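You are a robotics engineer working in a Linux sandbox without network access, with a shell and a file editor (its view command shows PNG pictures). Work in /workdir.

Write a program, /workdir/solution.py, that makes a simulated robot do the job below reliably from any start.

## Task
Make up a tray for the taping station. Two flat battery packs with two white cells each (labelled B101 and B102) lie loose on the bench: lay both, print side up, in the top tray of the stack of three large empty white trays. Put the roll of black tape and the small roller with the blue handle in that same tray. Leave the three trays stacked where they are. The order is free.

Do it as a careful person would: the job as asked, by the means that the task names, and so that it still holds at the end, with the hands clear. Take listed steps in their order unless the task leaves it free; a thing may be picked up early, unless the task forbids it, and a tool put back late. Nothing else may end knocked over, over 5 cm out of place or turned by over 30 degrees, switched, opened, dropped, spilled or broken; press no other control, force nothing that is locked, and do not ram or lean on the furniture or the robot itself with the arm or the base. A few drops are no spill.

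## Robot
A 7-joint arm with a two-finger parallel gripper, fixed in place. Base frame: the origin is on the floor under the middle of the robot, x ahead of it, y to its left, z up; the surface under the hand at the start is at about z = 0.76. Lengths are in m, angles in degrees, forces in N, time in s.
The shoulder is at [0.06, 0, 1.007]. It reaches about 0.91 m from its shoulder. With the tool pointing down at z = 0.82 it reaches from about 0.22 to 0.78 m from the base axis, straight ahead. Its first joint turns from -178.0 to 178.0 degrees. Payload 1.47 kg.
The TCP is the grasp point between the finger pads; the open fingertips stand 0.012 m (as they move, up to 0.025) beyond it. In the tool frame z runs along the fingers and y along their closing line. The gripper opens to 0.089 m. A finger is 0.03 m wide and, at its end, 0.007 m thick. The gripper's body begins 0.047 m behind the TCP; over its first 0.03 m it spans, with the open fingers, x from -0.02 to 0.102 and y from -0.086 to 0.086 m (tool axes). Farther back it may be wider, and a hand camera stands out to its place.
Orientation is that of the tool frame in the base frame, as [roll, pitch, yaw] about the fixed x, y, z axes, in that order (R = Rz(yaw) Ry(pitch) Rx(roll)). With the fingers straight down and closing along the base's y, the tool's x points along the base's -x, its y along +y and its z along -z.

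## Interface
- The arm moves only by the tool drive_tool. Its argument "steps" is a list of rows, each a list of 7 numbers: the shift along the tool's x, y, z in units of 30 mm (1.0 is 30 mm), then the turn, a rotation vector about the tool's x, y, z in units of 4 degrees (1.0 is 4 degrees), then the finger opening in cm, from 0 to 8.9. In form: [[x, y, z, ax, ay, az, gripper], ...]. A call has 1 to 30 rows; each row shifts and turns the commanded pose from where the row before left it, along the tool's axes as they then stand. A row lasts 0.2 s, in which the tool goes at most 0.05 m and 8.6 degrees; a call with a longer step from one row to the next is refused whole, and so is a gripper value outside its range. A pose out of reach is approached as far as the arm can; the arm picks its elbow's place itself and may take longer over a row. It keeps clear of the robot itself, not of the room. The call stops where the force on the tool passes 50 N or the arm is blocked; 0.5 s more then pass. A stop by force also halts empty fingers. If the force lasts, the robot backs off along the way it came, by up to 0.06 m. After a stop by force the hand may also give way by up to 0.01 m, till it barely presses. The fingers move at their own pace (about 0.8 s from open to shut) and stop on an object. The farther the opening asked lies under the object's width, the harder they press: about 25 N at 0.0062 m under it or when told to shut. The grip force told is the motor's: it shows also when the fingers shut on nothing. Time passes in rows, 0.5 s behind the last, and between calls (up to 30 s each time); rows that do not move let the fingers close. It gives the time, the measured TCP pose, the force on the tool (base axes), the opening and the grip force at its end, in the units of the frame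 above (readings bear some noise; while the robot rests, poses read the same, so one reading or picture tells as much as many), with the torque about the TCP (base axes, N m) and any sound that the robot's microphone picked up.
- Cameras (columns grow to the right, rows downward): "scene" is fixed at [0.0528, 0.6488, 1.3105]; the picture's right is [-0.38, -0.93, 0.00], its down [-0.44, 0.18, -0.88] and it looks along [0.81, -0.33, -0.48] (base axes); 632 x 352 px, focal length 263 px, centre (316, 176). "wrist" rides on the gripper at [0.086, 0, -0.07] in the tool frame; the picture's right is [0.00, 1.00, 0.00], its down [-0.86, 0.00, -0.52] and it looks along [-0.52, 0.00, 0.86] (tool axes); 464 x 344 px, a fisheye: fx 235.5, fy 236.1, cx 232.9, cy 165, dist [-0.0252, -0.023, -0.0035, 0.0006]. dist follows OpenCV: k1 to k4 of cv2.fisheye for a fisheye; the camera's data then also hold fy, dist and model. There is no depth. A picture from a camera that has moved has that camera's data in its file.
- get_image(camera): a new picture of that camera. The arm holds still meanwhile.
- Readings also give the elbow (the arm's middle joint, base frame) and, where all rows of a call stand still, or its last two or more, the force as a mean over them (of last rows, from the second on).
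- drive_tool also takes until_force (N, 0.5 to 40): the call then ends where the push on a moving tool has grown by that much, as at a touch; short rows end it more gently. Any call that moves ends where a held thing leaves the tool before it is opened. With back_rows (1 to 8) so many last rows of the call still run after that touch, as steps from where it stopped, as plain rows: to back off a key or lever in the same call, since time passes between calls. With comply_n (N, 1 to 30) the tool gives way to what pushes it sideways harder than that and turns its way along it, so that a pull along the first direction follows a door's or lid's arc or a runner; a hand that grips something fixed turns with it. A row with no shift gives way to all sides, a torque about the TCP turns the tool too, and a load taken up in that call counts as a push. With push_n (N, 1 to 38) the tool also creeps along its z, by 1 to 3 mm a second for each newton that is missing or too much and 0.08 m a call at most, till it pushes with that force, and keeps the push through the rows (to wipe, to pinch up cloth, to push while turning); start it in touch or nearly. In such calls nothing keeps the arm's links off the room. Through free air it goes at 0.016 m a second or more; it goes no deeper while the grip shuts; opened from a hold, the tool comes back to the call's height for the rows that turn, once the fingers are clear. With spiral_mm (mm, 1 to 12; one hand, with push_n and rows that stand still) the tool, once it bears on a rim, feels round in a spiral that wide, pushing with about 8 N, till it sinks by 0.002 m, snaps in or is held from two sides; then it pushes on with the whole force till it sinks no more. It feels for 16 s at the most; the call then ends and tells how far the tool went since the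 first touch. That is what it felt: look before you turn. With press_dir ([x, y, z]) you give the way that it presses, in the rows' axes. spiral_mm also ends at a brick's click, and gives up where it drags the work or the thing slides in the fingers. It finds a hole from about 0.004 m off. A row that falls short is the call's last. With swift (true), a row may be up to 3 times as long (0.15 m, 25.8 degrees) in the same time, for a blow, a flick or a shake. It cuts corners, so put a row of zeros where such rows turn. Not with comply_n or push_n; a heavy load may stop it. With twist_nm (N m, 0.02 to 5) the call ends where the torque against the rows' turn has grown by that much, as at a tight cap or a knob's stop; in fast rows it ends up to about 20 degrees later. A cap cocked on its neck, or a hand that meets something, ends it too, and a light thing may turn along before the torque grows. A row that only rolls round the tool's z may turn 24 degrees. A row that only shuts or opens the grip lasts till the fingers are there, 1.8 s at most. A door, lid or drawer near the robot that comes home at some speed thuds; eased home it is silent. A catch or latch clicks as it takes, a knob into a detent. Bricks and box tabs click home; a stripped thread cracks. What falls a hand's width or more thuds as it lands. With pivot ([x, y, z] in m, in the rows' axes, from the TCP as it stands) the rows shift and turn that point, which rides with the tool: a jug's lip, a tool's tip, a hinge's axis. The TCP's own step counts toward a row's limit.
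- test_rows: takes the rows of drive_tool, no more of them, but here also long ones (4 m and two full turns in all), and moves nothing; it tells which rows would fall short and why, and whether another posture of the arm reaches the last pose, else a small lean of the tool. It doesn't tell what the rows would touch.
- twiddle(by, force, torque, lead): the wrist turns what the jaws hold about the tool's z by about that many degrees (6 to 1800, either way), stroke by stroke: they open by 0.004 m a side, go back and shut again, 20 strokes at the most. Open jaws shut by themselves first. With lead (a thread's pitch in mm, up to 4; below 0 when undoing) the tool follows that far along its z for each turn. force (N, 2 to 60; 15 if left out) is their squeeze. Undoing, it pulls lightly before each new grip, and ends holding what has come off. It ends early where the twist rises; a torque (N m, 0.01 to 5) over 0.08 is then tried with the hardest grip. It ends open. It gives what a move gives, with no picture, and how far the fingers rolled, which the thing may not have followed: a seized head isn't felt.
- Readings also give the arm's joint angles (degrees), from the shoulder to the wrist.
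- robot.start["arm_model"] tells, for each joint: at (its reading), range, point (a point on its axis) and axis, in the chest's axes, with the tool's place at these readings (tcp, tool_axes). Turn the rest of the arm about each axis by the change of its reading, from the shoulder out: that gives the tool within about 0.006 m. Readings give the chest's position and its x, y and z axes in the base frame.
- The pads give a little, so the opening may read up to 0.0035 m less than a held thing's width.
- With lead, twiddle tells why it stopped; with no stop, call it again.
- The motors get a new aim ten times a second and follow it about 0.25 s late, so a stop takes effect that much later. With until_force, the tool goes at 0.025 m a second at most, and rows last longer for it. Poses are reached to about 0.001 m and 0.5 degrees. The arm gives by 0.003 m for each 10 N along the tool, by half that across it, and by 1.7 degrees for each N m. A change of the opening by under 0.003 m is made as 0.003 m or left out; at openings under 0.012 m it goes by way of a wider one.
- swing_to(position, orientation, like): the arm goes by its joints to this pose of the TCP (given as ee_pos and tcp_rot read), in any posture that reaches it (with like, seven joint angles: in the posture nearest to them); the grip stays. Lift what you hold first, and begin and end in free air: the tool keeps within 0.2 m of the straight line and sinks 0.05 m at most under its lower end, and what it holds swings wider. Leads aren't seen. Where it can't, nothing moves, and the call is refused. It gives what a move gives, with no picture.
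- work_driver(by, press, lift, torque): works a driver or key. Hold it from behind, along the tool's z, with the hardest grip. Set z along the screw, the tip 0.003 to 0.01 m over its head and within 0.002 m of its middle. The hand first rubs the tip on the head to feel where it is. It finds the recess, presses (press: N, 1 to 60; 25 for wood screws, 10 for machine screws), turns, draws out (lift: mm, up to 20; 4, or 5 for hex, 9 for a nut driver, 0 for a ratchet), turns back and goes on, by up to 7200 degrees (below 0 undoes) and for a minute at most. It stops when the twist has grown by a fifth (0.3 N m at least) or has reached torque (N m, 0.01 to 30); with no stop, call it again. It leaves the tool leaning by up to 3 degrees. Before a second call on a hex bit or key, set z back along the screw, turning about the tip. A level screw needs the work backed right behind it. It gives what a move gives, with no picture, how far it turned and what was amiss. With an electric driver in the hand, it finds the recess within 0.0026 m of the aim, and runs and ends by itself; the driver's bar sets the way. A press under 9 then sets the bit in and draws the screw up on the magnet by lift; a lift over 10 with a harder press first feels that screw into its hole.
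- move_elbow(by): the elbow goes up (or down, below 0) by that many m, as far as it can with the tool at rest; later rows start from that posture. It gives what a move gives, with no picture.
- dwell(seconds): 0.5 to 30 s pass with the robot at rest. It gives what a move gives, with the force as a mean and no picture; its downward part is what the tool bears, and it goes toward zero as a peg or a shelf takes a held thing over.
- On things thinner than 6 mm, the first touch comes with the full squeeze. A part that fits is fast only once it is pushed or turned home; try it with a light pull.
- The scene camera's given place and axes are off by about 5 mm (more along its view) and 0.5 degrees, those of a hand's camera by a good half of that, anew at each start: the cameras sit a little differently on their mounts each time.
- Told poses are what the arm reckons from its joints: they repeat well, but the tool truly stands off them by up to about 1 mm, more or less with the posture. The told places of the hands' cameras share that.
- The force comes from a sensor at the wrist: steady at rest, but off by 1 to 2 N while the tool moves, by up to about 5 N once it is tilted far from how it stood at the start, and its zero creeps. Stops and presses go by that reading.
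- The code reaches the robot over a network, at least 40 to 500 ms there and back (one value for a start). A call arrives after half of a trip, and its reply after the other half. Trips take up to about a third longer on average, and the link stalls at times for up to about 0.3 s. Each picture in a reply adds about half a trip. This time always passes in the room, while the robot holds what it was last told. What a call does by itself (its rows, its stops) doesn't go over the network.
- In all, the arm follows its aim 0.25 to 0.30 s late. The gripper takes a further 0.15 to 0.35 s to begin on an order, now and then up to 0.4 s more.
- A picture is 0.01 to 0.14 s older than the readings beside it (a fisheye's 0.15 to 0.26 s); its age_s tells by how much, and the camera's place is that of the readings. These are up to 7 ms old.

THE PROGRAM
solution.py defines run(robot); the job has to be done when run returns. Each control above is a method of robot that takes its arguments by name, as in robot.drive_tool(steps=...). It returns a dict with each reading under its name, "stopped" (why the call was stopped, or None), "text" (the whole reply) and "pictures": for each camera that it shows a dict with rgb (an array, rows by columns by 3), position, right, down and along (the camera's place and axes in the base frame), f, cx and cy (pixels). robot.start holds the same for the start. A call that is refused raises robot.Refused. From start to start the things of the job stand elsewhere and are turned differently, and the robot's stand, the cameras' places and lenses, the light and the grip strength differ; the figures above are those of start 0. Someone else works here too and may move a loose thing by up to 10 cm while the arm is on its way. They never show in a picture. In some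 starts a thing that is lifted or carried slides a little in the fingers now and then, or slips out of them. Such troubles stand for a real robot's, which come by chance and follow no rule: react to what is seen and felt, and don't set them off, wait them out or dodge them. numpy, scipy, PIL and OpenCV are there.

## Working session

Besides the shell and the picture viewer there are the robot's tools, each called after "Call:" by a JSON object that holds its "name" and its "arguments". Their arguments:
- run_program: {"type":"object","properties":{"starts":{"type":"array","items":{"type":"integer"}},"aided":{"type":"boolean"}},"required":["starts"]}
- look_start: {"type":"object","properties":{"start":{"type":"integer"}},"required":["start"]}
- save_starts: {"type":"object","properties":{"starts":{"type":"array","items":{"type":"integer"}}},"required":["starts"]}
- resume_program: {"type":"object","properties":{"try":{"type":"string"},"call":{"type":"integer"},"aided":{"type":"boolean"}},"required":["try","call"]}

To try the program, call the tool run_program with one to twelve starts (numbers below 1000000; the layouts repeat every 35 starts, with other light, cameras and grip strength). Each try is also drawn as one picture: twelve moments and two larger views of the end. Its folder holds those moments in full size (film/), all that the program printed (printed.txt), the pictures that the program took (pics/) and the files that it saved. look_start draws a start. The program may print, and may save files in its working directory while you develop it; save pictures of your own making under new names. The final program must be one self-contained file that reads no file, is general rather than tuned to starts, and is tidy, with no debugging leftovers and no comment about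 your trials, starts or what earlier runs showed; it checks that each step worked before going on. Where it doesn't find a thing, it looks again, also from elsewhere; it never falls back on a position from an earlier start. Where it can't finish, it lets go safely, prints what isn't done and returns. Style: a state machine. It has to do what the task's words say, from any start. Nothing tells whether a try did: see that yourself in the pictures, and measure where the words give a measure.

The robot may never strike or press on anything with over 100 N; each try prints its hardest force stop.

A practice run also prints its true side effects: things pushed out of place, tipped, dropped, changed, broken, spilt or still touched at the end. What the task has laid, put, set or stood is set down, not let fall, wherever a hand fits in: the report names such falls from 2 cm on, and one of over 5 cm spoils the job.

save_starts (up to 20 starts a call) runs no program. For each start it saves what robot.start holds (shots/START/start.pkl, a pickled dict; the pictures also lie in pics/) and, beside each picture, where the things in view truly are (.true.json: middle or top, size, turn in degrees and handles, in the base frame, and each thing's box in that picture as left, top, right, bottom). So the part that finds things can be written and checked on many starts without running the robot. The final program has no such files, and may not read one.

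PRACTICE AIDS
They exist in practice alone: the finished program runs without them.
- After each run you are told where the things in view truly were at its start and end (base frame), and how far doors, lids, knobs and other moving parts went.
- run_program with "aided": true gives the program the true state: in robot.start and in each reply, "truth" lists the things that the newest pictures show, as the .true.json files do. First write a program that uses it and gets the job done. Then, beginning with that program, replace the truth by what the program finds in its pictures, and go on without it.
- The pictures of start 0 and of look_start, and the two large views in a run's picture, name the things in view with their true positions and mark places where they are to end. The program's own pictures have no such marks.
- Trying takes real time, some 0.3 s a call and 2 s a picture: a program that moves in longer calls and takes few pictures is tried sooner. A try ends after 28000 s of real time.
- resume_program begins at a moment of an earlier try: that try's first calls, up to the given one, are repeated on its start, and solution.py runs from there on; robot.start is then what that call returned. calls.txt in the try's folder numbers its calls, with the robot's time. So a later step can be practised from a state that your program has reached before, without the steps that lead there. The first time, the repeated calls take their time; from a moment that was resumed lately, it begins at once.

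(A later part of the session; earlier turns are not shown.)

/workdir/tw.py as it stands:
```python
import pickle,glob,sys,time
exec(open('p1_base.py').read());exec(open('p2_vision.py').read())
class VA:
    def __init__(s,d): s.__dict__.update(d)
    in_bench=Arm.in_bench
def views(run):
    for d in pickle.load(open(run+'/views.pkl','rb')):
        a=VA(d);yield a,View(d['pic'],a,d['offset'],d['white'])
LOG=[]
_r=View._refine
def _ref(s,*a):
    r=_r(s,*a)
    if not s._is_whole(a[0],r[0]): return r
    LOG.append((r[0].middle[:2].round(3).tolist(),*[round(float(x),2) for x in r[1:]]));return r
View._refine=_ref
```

```bash
cd /workdir && cat p2_vision.py && cat t12.py && cat slip2.py && cat dbg.py
```

```text
# ---------------------------------------------------------------- the things and how they look

GREY = np.array([1, 1, 1], np.float32) / 3
WARMTH = np.array([1, 0, -1], np.float32)
REDNESS = np.array([1, -1, 0], np.float32)

TRAY_FLOOR = 0.029
TRAY_DIVIDER = 0.038
TRAY_RIM = 0.043
ON_WALLS = (TRAY_FLOOR + TRAY_RIM) / 2
POCKET_HALF = (0.130, 0.089)
POCKET_OFFSET = 0.0933
LEAD_MIDDLE = (0.074, 0.061)
LEAD_HALF = (0.007, 0.014)
FINGER_CORNERS = np.array([(0.015, 0.051, 0.0), (0.015, 0.051, 0.012), (0.015, 0.0445, 0.012),
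                           (-0.015, 0.0445, 0.012), (-0.015, 0.0445, -0.02)])


def within(x, y, half_x, half_y):
    return (np.abs(x) < half_x) & (np.abs(y) < half_y)


def tray_pattern(x, y, _):
    """The white rim against the dark top."""
    return np.select([within(x, y, 0.112, 0.164), within(x, y, 0.136, 0.188), within(x, y, 0.16, 0.212)],
                     [np.nan, 1.0, 0.0], np.nan)


def pack_pattern(x, y, backdrop):
    """Two white cells in a dark frame against the backdrop; where that is unknown, the inner part alone."""
    cells = within(np.abs(x) - 0.0497, y + 0.005, 0.0392, 0.041)
    glossy = within(x - 0.051, y - 0.04, 0.034, 0.009)
    if backdrop is None:
        return np.where(within(x, y - 0.002, 0.082, 0.044) & ~glossy, cells, np.nan)
    around = within(x, y, 0.103, 0.057) & ((backdrop > 0) | (y < 0.0475))
    return np.select([glossy, cells, within(x, y, 0.0935, 0.0475), around], [np.nan, 1.0, 0.0, backdrop], np.nan)


def tape_pattern(x, y, _):
    """The tan core."""
    radius = np.hypot(x, y)
    return np.select([np.abs(radius - 0.0187) < 0.0024, radius < 0.03], [1.0, 0.0], np.nan)


def upended_tape_pattern(x, y, _):
    """The inside of the core, seen at a slant."""
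    return np.select([np.hypot(x / 0.008, y / 0.019) < 1, np.hypot(x / 0.017, y / 0.03) < 1], [1.0, 0.0], np.nan)


def roller_pattern(x, y, _):
    """The blue handle and the orange wheel."""
    return np.select([within(x + 0.028, y, 0.041, 0.008), within(x - 0.065, y, 0.013, 0.0115),
                      within(x - 0.004, y, 0.08, 0.017)], [-1.0, 1.4, 0.0], np.nan)


@dataclass(frozen=True, eq=False)
class Kind:
    """A thing's outline, and its pattern: in which colour mix, how high, how fine, how alike."""
    half: tuple
    rounding: float
    pattern: object
    channel: object
    height: float
    pitch: float
    turns: object
    likeness: float
    contrast: float


TRAY = Kind((0.1425, 0.195), 0.0, tray_pattern, GREY, TRAY_RIM, 0.01, rad(range(0, 180, 6)), 0.68, 0.25)
FILLED_TRAY = replace(TRAY, likeness=0.55)
PACK = Kind((0.095, 0.0475), 0.0, pack_pattern, GREY, 0.0055, 0.004, rad(range(0, 360, 6)), 0.76, 0.2)
TAPE = Kind((0.031, 0.031), 0.031, tape_pattern, WARMTH, 0.019, 0.0016, [0.0], 0.55, 0.04)
UPENDED_TAPE = Kind((0.017, 0.031), 0.0, upended_tape_pattern, WARMTH, 0.031, 0.002, rad(range(0, 180, 15)), 0.55, 0.06)
ROLLER = Kind((0.078, 0.016), 0.0, roller_pattern, WARMTH, 0.011, 0.004, rad(range(0, 360, 8)), 0.76, 0.1)


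@dataclass(frozen=True, eq=False)
class Outline:
    """A rectangle with rounded corners, lying level."""
    middle: np.ndarray
    yaw: float
    half: tuple
    rounding: float = 0.0
    overturned: bool = False

    @property
    def on_bench(self):
        return self.middle[2] < 0.002

    @property
    def on_tray(self):
        return self.middle[2] > TRAY_FLOOR - 0.002

    @property
    def backdrop(self):
        """How bright it is all round: on the bench, on the tray's floor; None on the tray's walls."""
        return 0.0 if self.on_bench else 0.9 if abs(self.middle[2] - TRAY_FLOOR) < 0.002 else None

    def point(self, x, y, z=0.0):
        return self.middle + np.stack(np.broadcast_arrays(x, y, z), axis=-1) @ spin(self.yaw).T

    def part(self, middle, half, z=0.0):
        return Outline(self.point(*middle, z), self.yaw, half)

    def distance(self, points):
        """From the points to the outline, seen from above; below zero inside."""
        own = (points[..., :2] - self.middle[:2]) @ spin(self.yaw)[:2, :2]
        x, y = np.moveaxis(np.abs(own) - self.half + self.rounding, -1, 0)
        return np.hypot(np.maximum(x, 0), np.maximum(y, 0)) + np.minimum(np.maximum(x, y), 0) - self.rounding

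    def border(self):
        """Points all round the outline."""
        ring = np.array([(x, y) for x in np.linspace(-1, 1, 5) for y in np.linspace(-1, 1, 5)
                         if max(abs(x), abs(y)) == 1])
        outward = ring / np.linalg.norm(ring, axis=1, keepdims=True)
        return self.point(*(ring * (np.array(self.half) - self.rounding) + self.rounding * outward).T)


def clearance(points, outlines):
    return np.min([np.ones(points.shape[:-1])] + [outline.distance(points) for outline in outlines], axis=0)


def lattice(half, pitch):
    return np.meshgrid(*[pitch * np.arange(-np.ceil(reach / pitch), np.ceil(reach / pitch) + 1) for reach in half])


def compare(total, seen, picture, used, pattern):
    """Correlation and contrast of a picture against a pattern, and the share of it in sight."""
    count = np.maximum(total(seen, used), 1.0)
    picture_mean, pattern_mean = total(picture, used) / count, total(seen, pattern) / count
    both = total(picture, pattern) / count - picture_mean * pattern_mean
    picture_spread = np.maximum(total(picture ** 2, used) / count - picture_mean ** 2, 1e-4)
    pattern_spread = np.maximum(total(seen, pattern ** 2) / count - pattern_mean ** 2, 0.05)
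    return both / np.sqrt(picture_spread * pattern_spread), both / pattern_spread, count / used.sum()


def masked(values):
    return np.isfinite(values).astype(np.float32), np.nan_to_num(values).astype(np.float32)


# ---------------------------------------------------------------- seeing

class View:
    """A picture of the hand camera, read at points of the bench frame."""

    FIELD = 1.05

    def __init__(self, picture, arm, offset, white):
        axes = np.column_stack([picture["right"], picture["down"], picture["along"]])
        place, self.axes = arm.in_bench(np.array(picture["position"]), axes)
        self.place = place + arm.axes @ offset
        self.lens, self.white = picture, white
        self.whole = (picture["rgb"] / white).astype(np.float32)
        hand = np.zeros(self.whole.shape[:2], np.uint8)
        inner, tip = arm.opening / 2 - 0.004, tip_length(arm.opening) + 0.003
        finger = [(x, y, z) for x in (-0.019, 0.019)
                  for y, z in [(inner, tip), (inner + 0.016, tip), (inner, -0.03), (inner + 0.03, -0.03)]]
        body = [(x, y, z) for x, z in [(0.016, -0.022), (-0.03, -0.06)] for y in (0.0, 0.03, 0.06, 0.1)]
        for corners in (finger, body):
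            for side in (1, -1):
                pixels = self.project(arm.place + (np.array(corners) * [1, side, 1]) @ arm.axes.T)[0]
                cv2.fillConvexPoly(hand, cv2.convexHull(pixels.astype(np.int32)), 1)
        self.clear = np.where(hand[..., None], np.float32(np.nan), self.whole)

    def levelled(self, pivot, slope):
        """The view in which a plane that is turned by this rotation about the pivot lies level."""
        view = copy(self)
        view.place, view.axes = pivot + turn(-slope) @ (self.place - pivot), turn(-slope) @ self.axes
        return view

    def project(self, points):
        """The pixels of the points and their angles off the fisheye's axis."""
        lens, local = self.lens, (points - self.place) @ self.axes
        across = np.hypot(local[..., 0], local[..., 1]) + 1e-9
        angle = np.arctan2(across, local[..., 2])
        scale = angle * np.polyval([*lens["dist"][::-1], 1.0], angle ** 2) / across
        return local[..., :2] * scale[..., None] * [lens["f"], lens["fy"]] + [lens["cx"], lens["cy"]], angle

    def colours(self, points, with_hand=False):
        """The colours at a grid of points; NaN where a point is out of sight."""
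        pixels, angle = self.project(points)
        pixels[angle > self.FIELD] = -10
        return cv2.remap(self.whole if with_hand else self.clear, pixels.astype(np.float32), None,
                         cv2.INTER_LINEAR, borderValue=(np.nan,) * 3)

    def patch(self, outline, pitch):
        return self.colours(outline.point(*lattice(outline.half, pitch)))

    def darkening(self, points, directions, reach, pitch, with_hand=False):
        """How far from each point, along its direction, the picture darkens most, and how steeply."""
        steps = np.arange(-reach, reach, pitch)
        grey = self.colours(points[:, None] + steps[:, None] * directions[:, None], with_hand) @ GREY
        slope = np.nan_to_num(ndimage.gaussian_filter1d(grey, 3.0, order=1, mode="nearest"))
        return steps[slope.argmin(axis=1)], -slope.min(axis=1)

    def find(self, kind, area, in_sight=0.8):
        """The things of a kind with their middles in the area and lying at its height, best first."""
        x, y = lattice([np.hypot(*kind.half) * 1.12 - 0.5 * kind.rounding] * 2, kind.pitch)
        points = area.point(*lattice(np.array(area.half) + x.max(), kind.pitch), kind.height)
        plan = masked(self.colours(points) @ kind.channel)
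        scores = []
        for yaw in kind.turns:
            c, s = np.cos(yaw), np.sin(yaw)
            likeness, contrast, share = compare(lambda a, b: cv2.matchTemplate(a, b, cv2.TM_CCORR), *plan,
                                                *masked(kind.pattern(c * x + s * y, c * y - s * x, area.backdrop)))
            scores.append(likeness * (share > in_sight) * (contrast > 0.7 * kind.contrast))
        best, turns = np.max(scores, axis=0), np.argmax(scores, axis=0)
        middles = points[len(x) // 2:, len(x) // 2:][:best.shape[0], :best.shape[1]] - kind.height * UP
        found, needed = {}, kind.likeness * (0.8 if kind is PACK and area.backdrop is None else 1.0)
        for _ in range(4):
            peak = np.unravel_index(best.argmax(), best.shape)
            if best[peak] < 0.8 * needed:
                break
            guess = Outline(middles[peak], area.yaw + kind.turns[turns[peak]], kind.half, kind.rounding)
            best[guess.distance(middles) < min(kind.half)] = 0
            thing, likeness, contrast, share = self._refine(kind, guess)
            if likeness > needed and contrast > kind.contrast and self._is_whole(kind, thing):
                found[self._lead_side(thing) if kind is PACK and not thing.on_tray else thing] = likeness + 0.3 * share
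        return sorted(found, key=found.get, reverse=True)

    def misses(self, kind, thing):
        """Whether enough of the thing's place is in sight to tell that it lies there no longer."""
        seen, likeness, _, share = self._refine(kind, thing)
        return share > 0.45 and (likeness < 0.8 * kind.likeness or np.linalg.norm(seen.middle - thing.middle) > 0.007)

    def clutter(self, known):
        """Outlines of the other bright or orange things on the bench."""
        pitch = 0.005
        points = Outline(np.array([self.place[0], 0.22, 0.0]), 0.0, (0.6, 0.2)).point(*lattice((0.6, 0.2), pitch))
        plan = np.nan_to_num(self.colours(points))
        mask = ((plan @ GREY > 0.55) | (plan @ WARMTH > 0.25)) & (clearance(points, known) > 0.01)
        mask = cv2.morphologyEx(mask.astype(np.uint8), cv2.MORPH_CLOSE, np.ones((3, 3)))
        outlines = []
        for contour in cv2.findContours(mask, cv2.RETR_EXTERNAL, cv2.CHAIN_APPROX_SIMPLE)[0]:
            middle, size, angle = cv2.minAreaRect(contour)
            if min(size) * pitch > 0.06 and cv2.contourArea(contour) > 0.4 * np.prod(size):
                outlines.append(Outline(points[0, 0] + pitch * at_height(middle, 0.0), rad(angle), pitch * np.array(size) / 2))
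        return outlines

    def _refine(self, kind, guess):
        pitch, size = kind.pitch / 4, np.hypot(*kind.half)
        x, y = lattice(np.array(kind.half) * 1.2, pitch)
        pattern = masked(kind.pattern(x, y, guess.backdrop))
        plan = self.patch(guess.part((0, 0), np.array(kind.half) * 1.2 + 16 * pitch, kind.height), pitch) @ kind.channel

        def rate(change):
            rotation = spin(change[2] * pitch / size)[:2, :2]
            shift = change[:2] + np.array(plan.shape[::-1]) // 2 - rotation @ (np.array(x.shape[::-1]) // 2)
            cut = cv2.warpAffine(plan, np.column_stack([rotation, shift]), x.shape[::-1],
                                 flags=cv2.INTER_LINEAR | cv2.WARP_INVERSE_MAP, borderValue=np.nan)
            return compare(np.vdot, *masked(cut), *pattern)

        simplex = np.vstack([np.zeros(3), 2 * np.eye(3)])
        change = minimize(lambda change: -rate(change)[0], np.zeros(3), method="Nelder-Mead", bounds=[(-12, 12)] * 3,
                          options={"initial_simplex": simplex, "xatol": 0.1, "fatol": 1e-3}).x
        thing = Outline(guess.point(*change[:2] * pitch), guess.yaw + change[2] * pitch / size,
                        kind.half, kind.rounding)
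        return thing, *rate(change)

    def _is_whole(self, kind, thing):
        """A pattern may match by chance: a handle must be blue, a core tan, and a pack's bar and ends dark."""
        def patch(x, y, half):
            return self.patch(thing.part((x, y), half, kind.height), 0.002)

        if kind is ROLLER:
            handle = patch(-0.028, 0.0, (0.035, 0.005))
            return np.mean(handle[..., 2] > 1.25 * handle[..., 0] + 0.05) > 0.4
        if kind is UPENDED_TAPE:
            core = patch(0.0, 0.0, (0.004, 0.014))
            return np.mean(core @ REDNESS < 0.55 * core @ WARMTH) > 0.7
        if kind is PACK:
            left, bar, right = (patch(x, -0.005, (0.004, 0.034)) @ GREY for x in (-0.02, 0.0, 0.02))
            least = bar + 0.25
            for x in (-0.092, 0.092) if thing.on_tray else ():
                least = np.fmax(least, (patch(x, -0.005, (0.012, 0.034)) @ GREY).min(axis=1, keepdims=True) + 0.12)
            return np.mean(np.minimum(left, right) > least) > 0.5
        return True

    def _spread(self, outline, channel, low, high):
        values = self.patch(outline, 0.001) @ channel
        return np.subtract(*np.nanpercentile(values, [high, low])) if np.isfinite(values).mean() > 0.7 else np.nan

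    def _lead_side(self, pack):
        """The cells look alike every way round: the red lead and the printed codes tell which it is."""
        def red(way, x):
            return self._spread(way.part((x, 0.054), (0.014, 0.006), PACK.height), REDNESS, 30, 92)

        def evidence(way):
            codes = [self._spread(way.part((x, -0.034), (0.008, 0.007), PACK.height), GREY, 10, 90) - 0.06
                     for x in (-0.075, 0.024)]
            return np.nansum([3 * (red(way, LEAD_MIDDLE[0]) - 0.04), *codes])

        ways = [pack, Outline(pack.point(0.0, -0.01), pack.yaw + np.pi, pack.half)]
        if all(red(way, LEAD_MIDDLE[0]) < 0.04 for way in ways):
            for way in ways:
                if red(way, -LEAD_MIDDLE[0]) > 0.08:
                    return replace(way, overturned=True)
        return max(ways, key=evidence)

    def camera_offset(self, arm):
        """How far the camera sits off its told place, from the open fingers' outline against white."""
        points, inward = [], []
        for side in (1, -1):
            corners = arm.place + (FINGER_CORNERS * [1, side, 1]) @ arm.axes.T
            for first, last in zip(corners, corners[1:]):
                for point in np.linspace(first, last, 9)[2:-2]:
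                    normal = unit(np.cross(last - first, point - self.place))
                    points.append(point)
                    inward.append(normal * np.sign(normal @ (corners.mean(axis=0) - point)))
        inward = np.array(inward)
        gaps, _ = self.darkening(np.array(points), inward, 0.006, 0.0001, with_hand=True)
        fit = least_squares(lambda offset: inward @ offset + gaps, np.zeros(3), loss="soft_l1", f_scale=3e-4, gtol=1e-14)
        return arm.axes.T @ fit.x

    def front_edge(self, near, far):
        """The line where the light floor gives way to the dark top, as v over u; None if not in sight."""
        u = self.place[0] + self.place[2] * np.linspace(-1.5, 1.5, 100)
        points = np.column_stack([u, np.full_like(u, (near + far) / 2), np.zeros_like(u)])
        gaps, steepness = self.darkening(points, np.tile(AWAY, (len(u), 1)), (far - near) / 2, 0.0007)
        u, v = u[steepness > 0.008], (points[:, 1] + gaps)[steepness > 0.008]
        lines = [np.abs(v - v[i] - slope * (u - u[i])) < 0.003
                 for i in range(len(u)) for slope in np.arange(-0.2, 0.2, 0.005)]
        on_line = max(lines, key=np.sum, default=np.zeros(0))
        return np.poly1d(np.polyfit(u[on_line], v[on_line], 1)) if on_line.sum() >= 18 else None
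from tw import *
ims=[]
for run,ns in(('runs/032_start37',(34,36)),('runs/032_start38',(33,35))):
  for a,v in views(run):
    if a.n not in ns: continue
    LOG.clear();v.find(ROLLER,Outline(np.array([.2,.13,0]),0,(.1,.1)),0.7);L=list(LOG)
    t=Outline(np.array([.158,.131,0]) if '37' in run else np.array([.156,.146,0]),rad(-86),ROLLER.half);r=_r(v,ROLLER,t)
    h=v.patch(r[0].part((-0.028,0),(0.035,0.005),0.011),0.002)
    print(a.n,L,r[1:],np.nanmean(h,axis=(0,1)),np.mean(h[...,2]>1.25*h[...,0]+0.05))
    m=np.nan_to_num(v.patch(Outline(np.array([.17,.14,.011]),0,(.07,.11)),0.0007))[::-1,:,::-1];ims.append(np.clip(m*225,0,255).astype('u1'))
cv2.imwrite('v/a.png',np.hstack(ims))


# ---- DEV ONLY: one forced mishap per try, to practise the recovery
import hashlib as _h
_RNG=None;_MODE=None
def _drop(s):
    a=s.arm;a.least_hold=None;_log('  FORCED at',a.place,NAMES[s.kind]);a.set_grip(0.089 if s.kind is not PACK else 0.012)
    s.robot.dwell(seconds=1.0);a.set_grip(0.089);raise Dropped('forced')
_sd=Job.set_down
def _set_down(s):
    if s.kind not in _MODE: return _sd(s)
    _MODE.remove(s.kind);a=s.arm
    lean=np.arccos(min(1,-a.axes[2,2]));az=azimuth_of(a.axes[:,0]);az+=wrap(np.pi/2-s.thing.yaw,np.pi)
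    p=np.array([0.2,_RNG.uniform(0.12,0.17),0]);P=astride(p,az,lean,0.017)
    a.glide([(a.place+0.02*UP,a.axes),raised(P,0.02)]);s.release(P)
    P=[astride(np.array([u,p[1],0]),np.pi/2,0,0) for u in(0.235,0.015+_RNG.uniform(0.16,0.172))]
    s.hover_before(0.0,P);s.descend(P[0]);s.stroke(P);_log('  FORCED hem');raise Dropped('forced')
Job.set_down=_set_down
_bo=Job.bring_over
def _bring_over(s):
    a=s.arm
    if 'slide' in _MODE:
        _MODE.remove('slide');P=s.holding(np.array([s.refuge[0][0],CARRY_LINE-0.03,0.0]),np.pi/2,rad(65));h0=_RNG.uniform(0.015,0.023)
        a.glide([(a.place+0.012*UP,a.axes),raised(P,h0)],0.02,rad(6))
        h=a.least_hold;a.least_hold=None;a.set_grip(0.009);a.least_hold=h;_log('  FORCED slide');a.set_grip(0.0)
        if _RNG.random()<0.7:
            a.least_hold=None;a.set_grip(0.009);R=a.axes;a.glide([(a.place,R@turn([0,rad(_RNG.choice([-20,20])),0]))]);a.least_hold=h;a.set_grip(0.0);a.shift(0.03*UP);_log('  FORCED skew')
    return _bo(s)
Job.bring_over=_bring_over
_run=run
def run(robot):
    global _RNG,_MODE
    _RNG=np.random.default_rng(int(_h.md5(robot.start['pictures']['wrist']['rgb'].tobytes()).hexdigest()[:8],16))
    _MODE=[ROLLER,'slide'];_run(robot)


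# ---- DEV ONLY
import pickle as _pk
_LOG=open('log.txt','w');_PICS=[];_T={'t':0,'n':0,'truth':None}
def _log(*a):
    print(f"[{_T['n']} {_T['t']:.0f}s]",*[np.round(x,4).tolist() if isinstance(x,(np.ndarray,float)) else _o(x) if isinstance(x,Outline) else x for x in a],file=_LOG,flush=True)
def _o(o): return f"({o.middle[0]*1000:.0f},{o.middle[1]*1000:.0f},{np.degrees(wrap(o.yaw)):.0f}d)"
class _R:
    def __init__(s,r): s._r=r;s.start=r.start;s.Refused=r.Refused
    def __getattr__(s,n):
        f=getattr(s._r,n)
        def g(**k):
            try: d=f(**k)
            except s.Refused as e: _log('   REFUSED',n,np.round(k.get('like',0)),str(e)[:60]);raise
            _T['n']+=1;_T['t']=d.get('time_s',_T['t'])
            if n=='get_image': _T['truth']=d.get('truth')
            if d.get('stopped') and ('as much as' not in d['stopped'] or k.get('until_force',0)>5 or k.get('until_force',0)==2.2): _log('   stop',n,d['stopped'][:70],d.get('ee_pos'),d.get('ft_force'),d.get('opening'))
            if 'sound' in d.get('text','').lower() or 'thud' in d.get('text',''): _log('   SOUND',[l for l in d['text'].split('\n') if 'ound' in l or 'thud' in l])
            return d
        return g
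def _inhand(s,tag):
    if not _T['truth']: return
    T=s.robot.get_image(camera='wrist')['truth'];n={PACK:'plain battery pack',TAPE:'insulating tape',ROLLER:'tape roller'}[s.kind]
    for t in T:
        p,R=s.arm.in_bench(np.array(t['centre']),spin(rad(t['yaw']))) if t['name']==n else (np.ones(3)*9,0)
        if np.linalg.norm(p-s.arm.place)<0.12: _log('  inhand',tag,((p-s.arm.place)@s.arm.axes*1000).round(),'at',(p*1000).round(),round(np.degrees(azimuth_of(R[:,0]))),'tilt',t['tilt'],np.degrees(s.arm.joints).round())
_ps=PushPlanner._poses
def _poses(s,place,facing,contact,length):
    _log('  stroke',int(contact),int(length));return _ps(s,place,facing,contact,length)
PushPlanner._poses=_poses
def _wrap(name):
    f=getattr(Job,name)
    def g(s,*a,**k):
        if name in _ST and name not in('look_close','push'): _log(name.upper())
        if name in('let_down','lay_down'): _inhand(s,name)
        try: r=f(s,*a,**k)
        except Setback as e:
            if name in _ST: _log('  SETBACK',str(e),np.degrees(s.arm.joints).round(),s.arm.place)
            raise
        if name=='view':
            _PICS.append(dict(n=_T['n'],pic=r.lens,origin=s.arm.origin,frame=s.arm.frame,place=s.arm.place,axes=s.arm.axes,opening=s.arm.opening,offset=s.camera_offset.copy(),white=r.white,truth=_T['truth'],tray=s.tray and (s.tray.middle,s.tray.yaw),thing=s.thing and (s.thing.middle,s.thing.yaw)))
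        if name in('look_close','take_stock'):
            _log('  seen',*([s.thing] if name=='look_close' else [s.tray,*[f"{NAMES[k]}{_o(o)}" for k in s.stowed for o in s.stowed[k]]]))
            if _T['truth']:
                L=[]
                for t in _T['truth']:
                    if t['name'] in('plain battery pack','insulating tape','tape roller','large tray'):
                        p,R=s.arm.in_bench(np.array(t['centre']),spin(rad(t['yaw'])))
                        if np.linalg.norm((p-(s.thing.middle if name=='look_close' else s.tray.middle))[:2])<(0.04 if name=='look_close' else 0.33): L.append(f"{t['name'].split()[-1]}({p[0]*1000:.0f},{p[1]*1000:.0f},{np.degrees(azimuth_of(R[:,0])):.0f}d z{p[2]*1000:.0f} t{t['tilt']})")
                _log('  true',*L)
        if name=='push' and r is State.LOOK_CLOSE: _log('  want',s.thing,'lean',round(np.degrees(np.arccos(min(1,-s.arm.axes[2,2])))),'open',s.arm.grip)
        if name=='touch_down': _log('  early',r)
        if name=='grip': _log('  opening',s.arm.opening,s.arm.place,np.degrees(s.arm.joints).round())
        if name=='search': _log('  loose',*s.loose,'clutter',*[_o(c)+str(np.round(c.half,2)) for c in s.clutter])
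        if name=='measure_bench': _log('  tray',s.tray,s.arm.origin,s.camera_offset,s.white)
        return r
    setattr(Job,name,g)
_ST=[x.name.lower() for x in State if x is not State.DONE]
for _n in _ST+['view','touch_down','grip','let_down']: _wrap(_n)
def run(robot):
    try: Job(_R(robot)).run()
    finally: _pk.dump(_PICS,open('views.pkl','wb'))
```

```bash
cd /workdir && sed -n 285,345p p4_job.py; cat tw.py; sed -i 's/^from tw import \*/from tw import *\nfrom tw import _r/' t12.py; OMP_NUM_THREADS=1 python3 t12.py
```

```text
                return True
        return False

    def search(self):
        """Look the bench over, part by part; the small things go first, as they hinder the pushing."""
        self.kind = None
        for place in list(self.search_places):
            view = self.look_at(at_height(place, 0.0), 0.42)
            found = self.loose_things(view, place, (0.3, 0.2))
            self.clutter, self.edge = view.clutter([self.tray, *self.loose]), 0.0
            for kind in self.chores():
                if found[kind]:
                    self.take_up(kind, found[kind][0])
                    self.search_places.sort(key=lambda other: other != place)
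                    return State.LOOK_CLOSE
                if kind is TAPE and self.sees_upended_tape(view, place):
                    return State.SHOVE
        self.setbacks.update({kind: MOST_SETBACKS * WANTED[kind] // 3 for kind in self.chores()})
        return State.TAKE_STOCK

    def locate(self, view):
        """Find the thing anew, near where it was seen or left; it may lie higher than was thought."""
        for rise in (0.0, 0.01):
            for thing in view.find(self.kind, Outline(self.thing.middle + rise * UP, 0.0, (0.11, 0.11)), in_sight=0.7):
                if clearance(thing.middle, self.stowed[self.kind]) > 0:
                    self.take_up(self.kind, thing)
                    return True
        return False

    def look_close(self):
        target = self.thing.middle
        view = self.look_at(target, 0.24 + target[2])
        if not self.locate(view):
            if self.kind is TAPE and self.sees_upended_tape(view, target):
                return State.SHOVE
            raise Setback(f"the {NAMES[self.kind]} is not in sight")
        if self.thing.middle[2] != target[2]:
            self.locate(view)
        if np.linalg.norm(self.thing.middle - target) > 0.05:
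            return State.LOOK_CLOSE
        self.loose_things(view, target, (0.22, 0.18))
        edge = view.front_edge(-0.02, 0.02)
        if edge is not None and view.place[1] > -0.02 and abs(edge[1]) < 0.015:
            self.edge = edge(self.thing.middle[0])
        if self.kind is PACK:
            return State.PUSH if self.thing.on_bench else State.NUDGE
        return State.SHOVE if self.hemmed_in() else State.PICK_UP

    # ---- states: the tape and the roller

    def free_spots(self, behind, end_for_end):
        """Grip points in the tray, each with the hand's azimuth, those with the most room first."""
        kind, options = self.kind, []
        taken = self.in_tray() + [pack.part(LEAD_MIDDLE, LEAD_HALF) for pack in self.stowed[PACK]]
        for slant in rad([0, 20, -20]) if kind is TAPE else rad([0, 90, -90]):
            azimuth = self.tray.yaw + np.pi / 2 + slant
            body = Outline(behind * heading(azimuth), azimuth + end_for_end, kind.half, kind.rounding).border()
            fingers = finger_marks(np.zeros(3), azimuth, GRIP_WIDTH[kind])
            for pocket, packs_pass in zip(self.pockets(), (False, bool(self.berths()))):
                points = pocket.point(*lattice(pocket.half, 0.002)).reshape(-1, 1, 3)
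                both = points + np.vstack([body, fingers])
import pickle,glob,sys,time
exec(open('p1_base.py').read());exec(open('p2_vision.py').read())
class VA:
    def __init__(s,d): s.__dict__.update(d)
    in_bench=Arm.in_bench
def views(run):
    for d in pickle.load(open(run+'/views.pkl','rb')):
        a=VA(d);yield a,View(d['pic'],a,d['offset'],d['white'])
LOG=[]
_r=View._refine
def _ref(s,*a):
    r=_r(s,*a)
    if not s._is_whole(a[0],r[0]): return r
    LOG.append((r[0].middle[:2].round(3).tolist(),*[round(float(x),2) for x in r[1:]]));return r
View._refine=_ref
34 [] (np.float32(0.9105153), np.float32(0.13337809), np.float32(0.86258817)) [0.33598575 0.36954865 0.43368614] 0.23938223938223938
36 [] (np.float32(0.9180234), np.float32(0.21915805), np.float32(0.43415284)) [0.28121474 0.33881542 0.43178037] 0.3745173745173745
33 [([0.157, 0.146], 0.9, 0.16, 0.98)] (np.float32(0.9041716), np.float32(0.15754496), np.float32(0.9807509)) [0.2978525  0.35694948 0.43126136] 0.6602316602316602
35 [([0.157, 0.146], 0.93, 0.18, 1.0)] (np.float32(0.92615396), np.float32(0.18298922), np.float32(1.0)) [0.2274509 0.2985527 0.3947232] 0.9922779922779923
```

```bash
cd /workdir && cat p1_base.py
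```

```text
"""Make up a tray: two battery packs, a roll of tape and a roller go into the top tray.

The tape and the roller are gripped from above. A pack is wider than the jaws, so it is
pushed round and part way over the bench's edge, taken by its faces, stood on its far edge
in a pocket of the tray and let down on the lower finger.

Lengths are in m and angles in radians. The bench frame has its origin on the front edge,
before the tray's middle: u runs to the right, v away from the robot, and z up from the top.
"""
from collections import Counter
from copy import copy
from dataclasses import dataclass, replace
from enum import Enum, auto
from itertools import cycle, product

import cv2
import numpy as np
from scipy import ndimage
from scipy.optimize import least_squares, minimize
from scipy.spatial.transform import Rotation

rad = np.radians
RIGHT, AWAY, UP = np.eye(3)

NOMINAL_TOP = 0.76
FULLY_OPEN = 0.089
FINGER_HALF_WIDTH = 0.015
FINGER_THICKNESS = 0.0063
MAST = np.array([-0.105, 0.17, 0.0])
STAND_MIDDLE = np.array([0.01, 0.04, NOMINAL_TOP])
STAND_HALF = (0.15, 0.17)
CAMERA_MOUNT = np.array([0.086, 0.0, -0.07])


class Setback(Exception):
    """A step did not work; the state machine decides what to try next."""


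class Dropped(Setback):
    """The held thing has left the fingers."""


# ---------------------------------------------------------------- geometry

def unit(vector):
    vector = np.asarray(vector, float)
    return vector / np.linalg.norm(vector)


def wrap(angle, period=2 * np.pi):
    return (angle + period / 2) % period - period / 2


def heading(azimuth):
    return np.array([np.cos(azimuth), np.sin(azimuth), 0.0])


def azimuth_of(vector):
    return float(np.arctan2(vector[1], vector[0]))


def spin(angle):
    """Rotation about the vertical."""
    c, s = np.cos(angle), np.sin(angle)
    return np.array([[c, -s, 0.0], [s, c, 0.0], [0.0, 0.0, 1.0]])


def turn(rotation_vector):
    return Rotation.from_rotvec(rotation_vector).as_matrix()


def turn_vector(matrix):
    return Rotation.from_matrix(matrix).as_rotvec()


def at_height(point, z):
    return np.array([point[0], point[1], z])


def along_line(corners, count):
    """Evenly spaced points on the line through the corners."""
    lengths = np.concatenate([[0], np.cumsum(np.linalg.norm(np.diff(corners, axis=0), axis=1) + 1e-6)])
    return np.column_stack([np.interp(np.linspace(0, lengths[-1], count), lengths, column)
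                            for column in np.transpose(corners)])


def from_above(azimuth, lean=0.0):
    """Tool axes with a level closing line; fingers and camera lean out towards the azimuth."""
    x = heading(azimuth) * np.cos(lean) + UP * np.sin(lean)
    z = heading(azimuth) * np.sin(lean) - UP * np.cos(lean)
    return np.column_stack([x, np.cross(z, x), z])


def from_side(azimuth, dip, side):
    """Tool axes with one finger over the other; side 1 has the camera on the left."""
    z = heading(azimuth) * np.cos(dip) - UP * np.sin(dip)
    y = side * (heading(azimuth) * np.sin(dip) + UP * np.cos(dip))
    return np.column_stack([np.cross(y, z), y, z])


def tip_length(opening):
    """How far the fingertips stand beyond the TCP."""
    return float(np.interp(opening, [0.0, 0.02, 0.04, 0.06, 0.08, 0.089],
                           [0.0245, 0.0253, 0.0243, 0.0213, 0.0157, 0.012]))


# ---------------------------------------------------------------- the arm

class Kinematics:
    """The arm's own model, used to choose postures and the ways between them."""

    EASE = np.array([0.0, 0.0, 1.0, 0.0, 0.5, 0.0, 0.0])
    WRIST_FOLD = rad(-62)
    WRIST_SEEDS = rad([(0, 45), (0, -30), (-90, 80), (90, 80)])

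    def __init__(self, start):
        model = start["arm_model"]
        chest, origin = np.array(start["chest axes"]).T, np.array(start["chest position"])
        self.zero = rad(model["at"])
        self.low, self.high = rad(model["range"]).T
        self.points = np.array(model["point"]) @ chest.T + origin
        self.axes = np.array([unit(chest @ axis) for axis in model["axis"]])
        self.skews = [np.cross(np.eye(3), axis) for axis in self.axes]
        self.tcp = chest @ model["tcp"] + origin
        self.tool = turn(turn_vector(chest @ np.array(model["tool_axes"]).T))
        self.shoulder = self.points[0]
        self.high[0] = azimuth_of(MAST - self.shoulder)
        self.low[5] = self.WRIST_FOLD
        elbow, wrist = self.points[[3, 5]]
        self.stretch = np.linalg.norm(elbow - self.shoulder) + np.linalg.norm(wrist - elbow)
        self.wrist_offset = np.linalg.norm(np.cross(self.tcp - wrist, self.tool[:, 2]))
        self.hand_length = (self.tcp - wrist) @ self.tool[:, 2]

    def forward(self, joints):
        """The TCP's place and axes, its Jacobian and the places of the joints."""
        axes, shift = np.eye(3), np.zeros(3)
        places, directions = [], []
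        for point, axis, skew, angle in zip(self.points, self.axes, self.skews, joints - self.zero):
            places.append(axes @ point + shift)
            directions.append(axes @ axis)
            axes = axes @ (np.eye(3) + np.sin(angle) * skew + (1 - np.cos(angle)) * skew @ skew)
            shift = places[-1] - axes @ point
        place, places, directions = axes @ self.tcp + shift, np.array(places), np.array(directions)
        jacobian = np.vstack([np.cross(directions, place - places).T, directions.T])
        return place, axes @ self.tool, jacobian, places

    def spare_reach(self, place, axes):
        """By how much the arm is short of being stretched out at this pose."""
        flange = place - self.hand_length * axes[:, 2] - self.shoulder
        along = flange @ axes[:, 2]
        across = np.sqrt(max(flange @ flange - along ** 2, 0.0))
        return self.stretch - np.hypot(along, across - self.wrist_offset)

    def mast_gap(self, places):
        """The forearm's point nearest to the mast, and the level vector from the mast to it."""
        elbow, wrist = places[[3, 5]]
        level = at_height(wrist - elbow, 0.0)
        point = elbow + (wrist - elbow) * np.clip((MAST - elbow) @ level / (level @ level + 1e-9), 0, 1)
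        return point, at_height(point - MAST, 0.0)

    def strain(self, joints, jacobian, places):
        """Residuals that keep the elbow up, the joints off their limits and the arm off the mast; their slopes."""
        over = joints - np.clip(joints, self.low + 0.3, self.high - 0.3)
        point, gap = self.mast_gap(places)
        close = min(np.linalg.norm(gap) - 0.15, 0.0)
        widening = (np.arange(7) < 4) * (np.cross(jacobian[3:].T, point - places) @ unit(gap)) if close else np.zeros(7)
        slopes = np.vstack([np.diag(self.EASE), np.diag(6.0 * (over != 0)), 30 * widening])
        return np.concatenate([self.EASE * joints, 6.0 * over, [30 * close]]), slopes

    def solve(self, place, axes, seed, relax=25):
        """A posture for the pose near the seed, eased for some steps; None if there is none."""
        joints = np.array(seed, float)
        for step in range(relax + 30):
            here, here_axes, jacobian, places = self.forward(joints)
            strain, slopes = self.strain(joints, jacobian, places)
            jacobian[3:] *= 0.3
            error = np.concatenate([place - here, 0.3 * turn_vector(axes @ here_axes.T)])
            if step >= relax and np.linalg.norm(error) < 3e-4:
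                free = np.linalg.norm(self.mast_gap(places)[1]) > 0.08
                return joints if free and self.low[6] + 0.08 < joints[6] < self.high[6] - 0.08 else None
            weight = 1e-4 * (step < relax)
            damping = (2e-5 + weight + 0.1 * error @ error) * np.eye(7)
            change = np.linalg.solve(jacobian.T @ jacobian + weight * slopes.T @ slopes + damping,
                                     jacobian.T @ error - weight * slopes.T @ strain)
            joints += change / max(1.0, np.abs(change).max() / 0.5)
            joints[:6] = np.clip(joints[:6], self.low[:6] + 0.08, self.high[:6] - 0.08)
            joints[6] = wrap(joints[6])
        return None

    def postures(self, place, axes):
        """Postures for the pose as (cost, joints), the easiest first."""
        bearing = azimuth_of(place - self.hand_length * axes[:, 2] - self.shoulder)
        found = []
        for roll, bend in self.WRIST_SEEDS:
            seed = np.array([min(bearing, 1.5), 0.5, 0.0, 1.9, roll, bend, 0.0])
            rest = self.forward(seed)[1].T @ axes
            seed[6] = np.arctan2(rest[1, 0] - rest[0, 1], rest[0, 0] + rest[1, 1])
            joints = self.solve(place, axes, seed)
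            if joints is not None and self.forward(joints)[3][3, 2] > self.shoulder[2] - 0.02:
                if all(np.abs(joints - other).max() > 0.3 for _, other in found):
                    found.append((float(np.sum(self.strain(joints, *self.forward(joints)[2:])[0] ** 2)), joints))
        return sorted(found, key=lambda entry: entry[0])

    def track(self, first, last, poses, stiffness):
        """Smooth postures along the poses; stiffness weighs tilts about the tool's x, y, z."""
        count = len(poses)
        path = np.linspace(first, last, count + 2)
        bends = 2 * np.eye(count) - np.eye(count, k=1) - np.eye(count, k=-1)
        for _ in range(30):
            matrix = np.kron(bends, np.eye(7)) + 0.1 * np.eye(7 * count)
            pull = path[:-2] - 2 * path[1:-1] + path[2:]
            for i, (place, axes) in enumerate(poses):
                here, here_axes, jacobian, places = self.forward(path[i + 1])
                weights = np.diag(stiffness) @ axes.T
                strain, slopes = self.strain(path[i + 1], jacobian, places)
                rows = np.vstack([60 * jacobian[:3], weights @ jacobian[3:], 0.2 * slopes])
                error = np.concatenate([60 * (place - here),
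                                        weights @ turn_vector(axes @ here_axes.T), -0.2 * strain])
                matrix[7 * i:7 * i + 7, 7 * i:7 * i + 7] += rows.T @ rows
                pull[i] += rows.T @ error
            change = np.linalg.solve(matrix, pull.ravel()).reshape(count, 7)
            path[1:-1] += change / max(1.0, np.abs(change).max() / 0.25)
            path[1:-1] = np.clip(path[1:-1], self.low + 0.06, self.high - 0.06)
            if np.abs(change).max() < 0.005:
                break
        return path

    def thin_out(self, path, tolerance):
        """The postures of a path that straight joint moves need to stay within the tolerance."""
        def marks(joints):
            place, axes, _, _ = self.forward(joints)
            return place + 0.08 * np.vstack([np.zeros(3), axes.T])

        wanted = [marks(joints) for joints in path]
        kept, i = [], 0
        while i < len(path) - 1:
            j = len(path) - 1
            while j > i + 1 and any(np.abs(marks(joints) - wanted[i + k]).max() > tolerance for k, joints
                                    in enumerate(np.linspace(path[i], path[j], j - i + 1))):
                j -= 1
            kept.append(path[j])
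            i = j
        return kept


class Arm:
    """Moves in the bench frame, each checked against the readings."""

    def __init__(self, robot):
        self.robot = robot
        self.model = Kinematics(robot.start)
        self.origin, self.frame = NOMINAL_TOP * UP, np.eye(3)
        self.grip = min(robot.start["opening"], FULLY_OPEN)
        self.least_hold = None
        self._read(robot.start)

    def _read(self, reply):
        self.joints = rad(reply["joint angles"])
        self.opening = reply["opening"]
        self.force = self.frame.T @ reply["ft_force"]
        self.measured = self.frame.T @ (np.array(reply["ee_pos"]) - self.origin)
        self.place = self.measured
        self.axes = self.frame.T @ Rotation.from_euler("xyz", reply["tcp_rot"], degrees=True).as_matrix()
        stopped = reply["stopped"] or ""
        if self.least_hold is not None and self.opening < self.least_hold:
            self.least_hold = None
            raise Dropped("it slipped out of the fingers")
        return stopped

    def _call(self, control, **arguments):
        try:
            return self._read(control(**arguments))
        except self.robot.Refused as refusal:
            raise Setback(f"a move was refused: {refusal}") from refusal

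    def move_frame(self, origin, angle):
        """Put the frame's origin at a point of the present frame and turn it by the angle."""
        self.origin, self.frame = self.origin + self.frame @ origin, self.frame @ spin(angle)
        self.place, self.axes = spin(-angle) @ (self.place - origin), spin(-angle) @ self.axes

    def in_base(self, place, axes):
        return self.origin + self.frame @ place, self.frame @ axes

    def in_bench(self, place, axes):
        return self.frame.T @ (place - self.origin), self.frame.T @ axes

    @property
    def shoulder(self):
        return self.frame.T @ (self.model.shoulder - self.origin)

    def bearing(self, place):
        return azimuth_of(place[:2] - self.shoulder[:2])

    def spare_reach(self, place, axes):
        return self.model.spare_reach(*self.in_base(place, axes))

    def postures(self, place, axes):
        return self.model.postures(*self.in_base(place, axes))

    def posture_for(self, pose, then=(), nearness=0.03):
        """An easy posture for the pose, near the present one, from which the further poses can be followed."""
        options = sorted(self.postures(*pose),
                         key=lambda option: option[0] + nearness * np.sum((option[1] - self.joints) ** 2))
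        if not options:
            raise Setback("the pose is out of reach")
        return next((joints for _, joints in options if self.follow(joints, then) is not None), options[0][1])

    def follow(self, joints, poses):
        """The posture that the arm drifts into along the poses; None if it can't keep to them."""
        for pose in poses:
            before, joints = joints, self.model.solve(*self.in_base(*pose), joints, relax=0)
            if joints is None or np.abs(joints - before).max() > 1.2:
                return None
        return joints

    def _rows(self, poses, step, swivel):
        rows, reached = [], []
        place, axes = self.place, self.axes
        for goal, goal_axes in poses:
            twist = turn_vector(axes.T @ goal_axes)
            count = int(max(1, np.ceil(np.linalg.norm(goal - place) / step),
                            np.ceil(np.linalg.norm(twist) / swivel)))
            shift = (goal - place) / count
            for _ in range(count):
                row = [*(axes.T @ shift / 0.03), *(twist / count / rad(4)), min(100 * self.grip, 8.9)]
                rows.append([float(value) for value in row])
                place, axes = place + shift, axes @ turn(twist / count)
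                reached.append((place, axes))
        return rows, reached

    def can_glide(self, poses):
        rows, _ = self._rows(poses, 0.03, rad(15))
        return "fall short" not in self.robot.test_rows(steps=rows[:30])["text"]

    def glide(self, poses, step=0.025, swivel=rad(7), touch=None):
        """Go through the poses on straight lines. True if a touch of that force ended it."""
        rows, reached = self._rows(poses, step, swivel)
        options = {} if touch is None else {"until_force": touch}
        for first in range(0, len(rows), 30):
            axes_before = self.axes
            stopped = self._call(self.robot.drive_tool, steps=rows[first:first + 30], **options)
            place, axes = reached[first:first + 30][-1]
            if "as much as was asked" in stopped:
                if np.allclose(axes, axes_before, atol=1e-6):
                    self.axes = axes
                return True
            if stopped or np.linalg.norm(self.measured - place) > 0.006:
                raise Setback(f"the hand did not get there ({stopped or 'it fell short'})")
            self.place, self.axes = place, axes
        return False

    def shift(self, by, **options):
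        return self.glide([(self.place + by, self.axes)], **options)

        if abs(opening - self.grip) > 1e-4 or abs(opening - self.opening) > 0.003:
            self.grip = opening
            place, axes = self.place, self.axes
            rows, _ = self._rows([(place, axes)] * 3, 1.0, 1.0)
            if not self._call(self.robot.drive_tool, steps=rows):
                self.place, self.axes = place, axes

    def swing(self, joints, via=(), stiffness=(0.2, 0.2, 0.0), tolerance=0.045):
        """Go to the posture by the joints, the TCP keeping to straight lines through the via points."""
        goal, goal_axes = self.in_bench(*self.model.forward(joints)[:2])
        twist = turn_vector(self.axes.T @ goal_axes)
        poses = [self.in_base(place, self.axes @ turn(share * twist))
                 for place, share in zip(along_line([self.place, *via, goal], 16), np.linspace(0, 1, 16))]
        path = self.model.track(self.joints, joints, poses[1:-1], stiffness)
        for posture in self.model.thin_out(path, tolerance):
            place, axes = self.model.forward(posture)[:2]
            pose = {"position": place.tolist(),
                    "orientation": Rotation.from_matrix(axes).as_euler("xyz", degrees=True).tolist()}
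            try:
                stopped = self._read(self.robot.swing_to(**pose, like=np.degrees(posture).tolist()))
            except self.robot.Refused:
                stopped = self._call(self.robot.swing_to, **pose)
            if stopped:
                raise Setback(f"the swing was stopped ({stopped})")
            self.place, self.axes = self.in_bench(place, axes)
```

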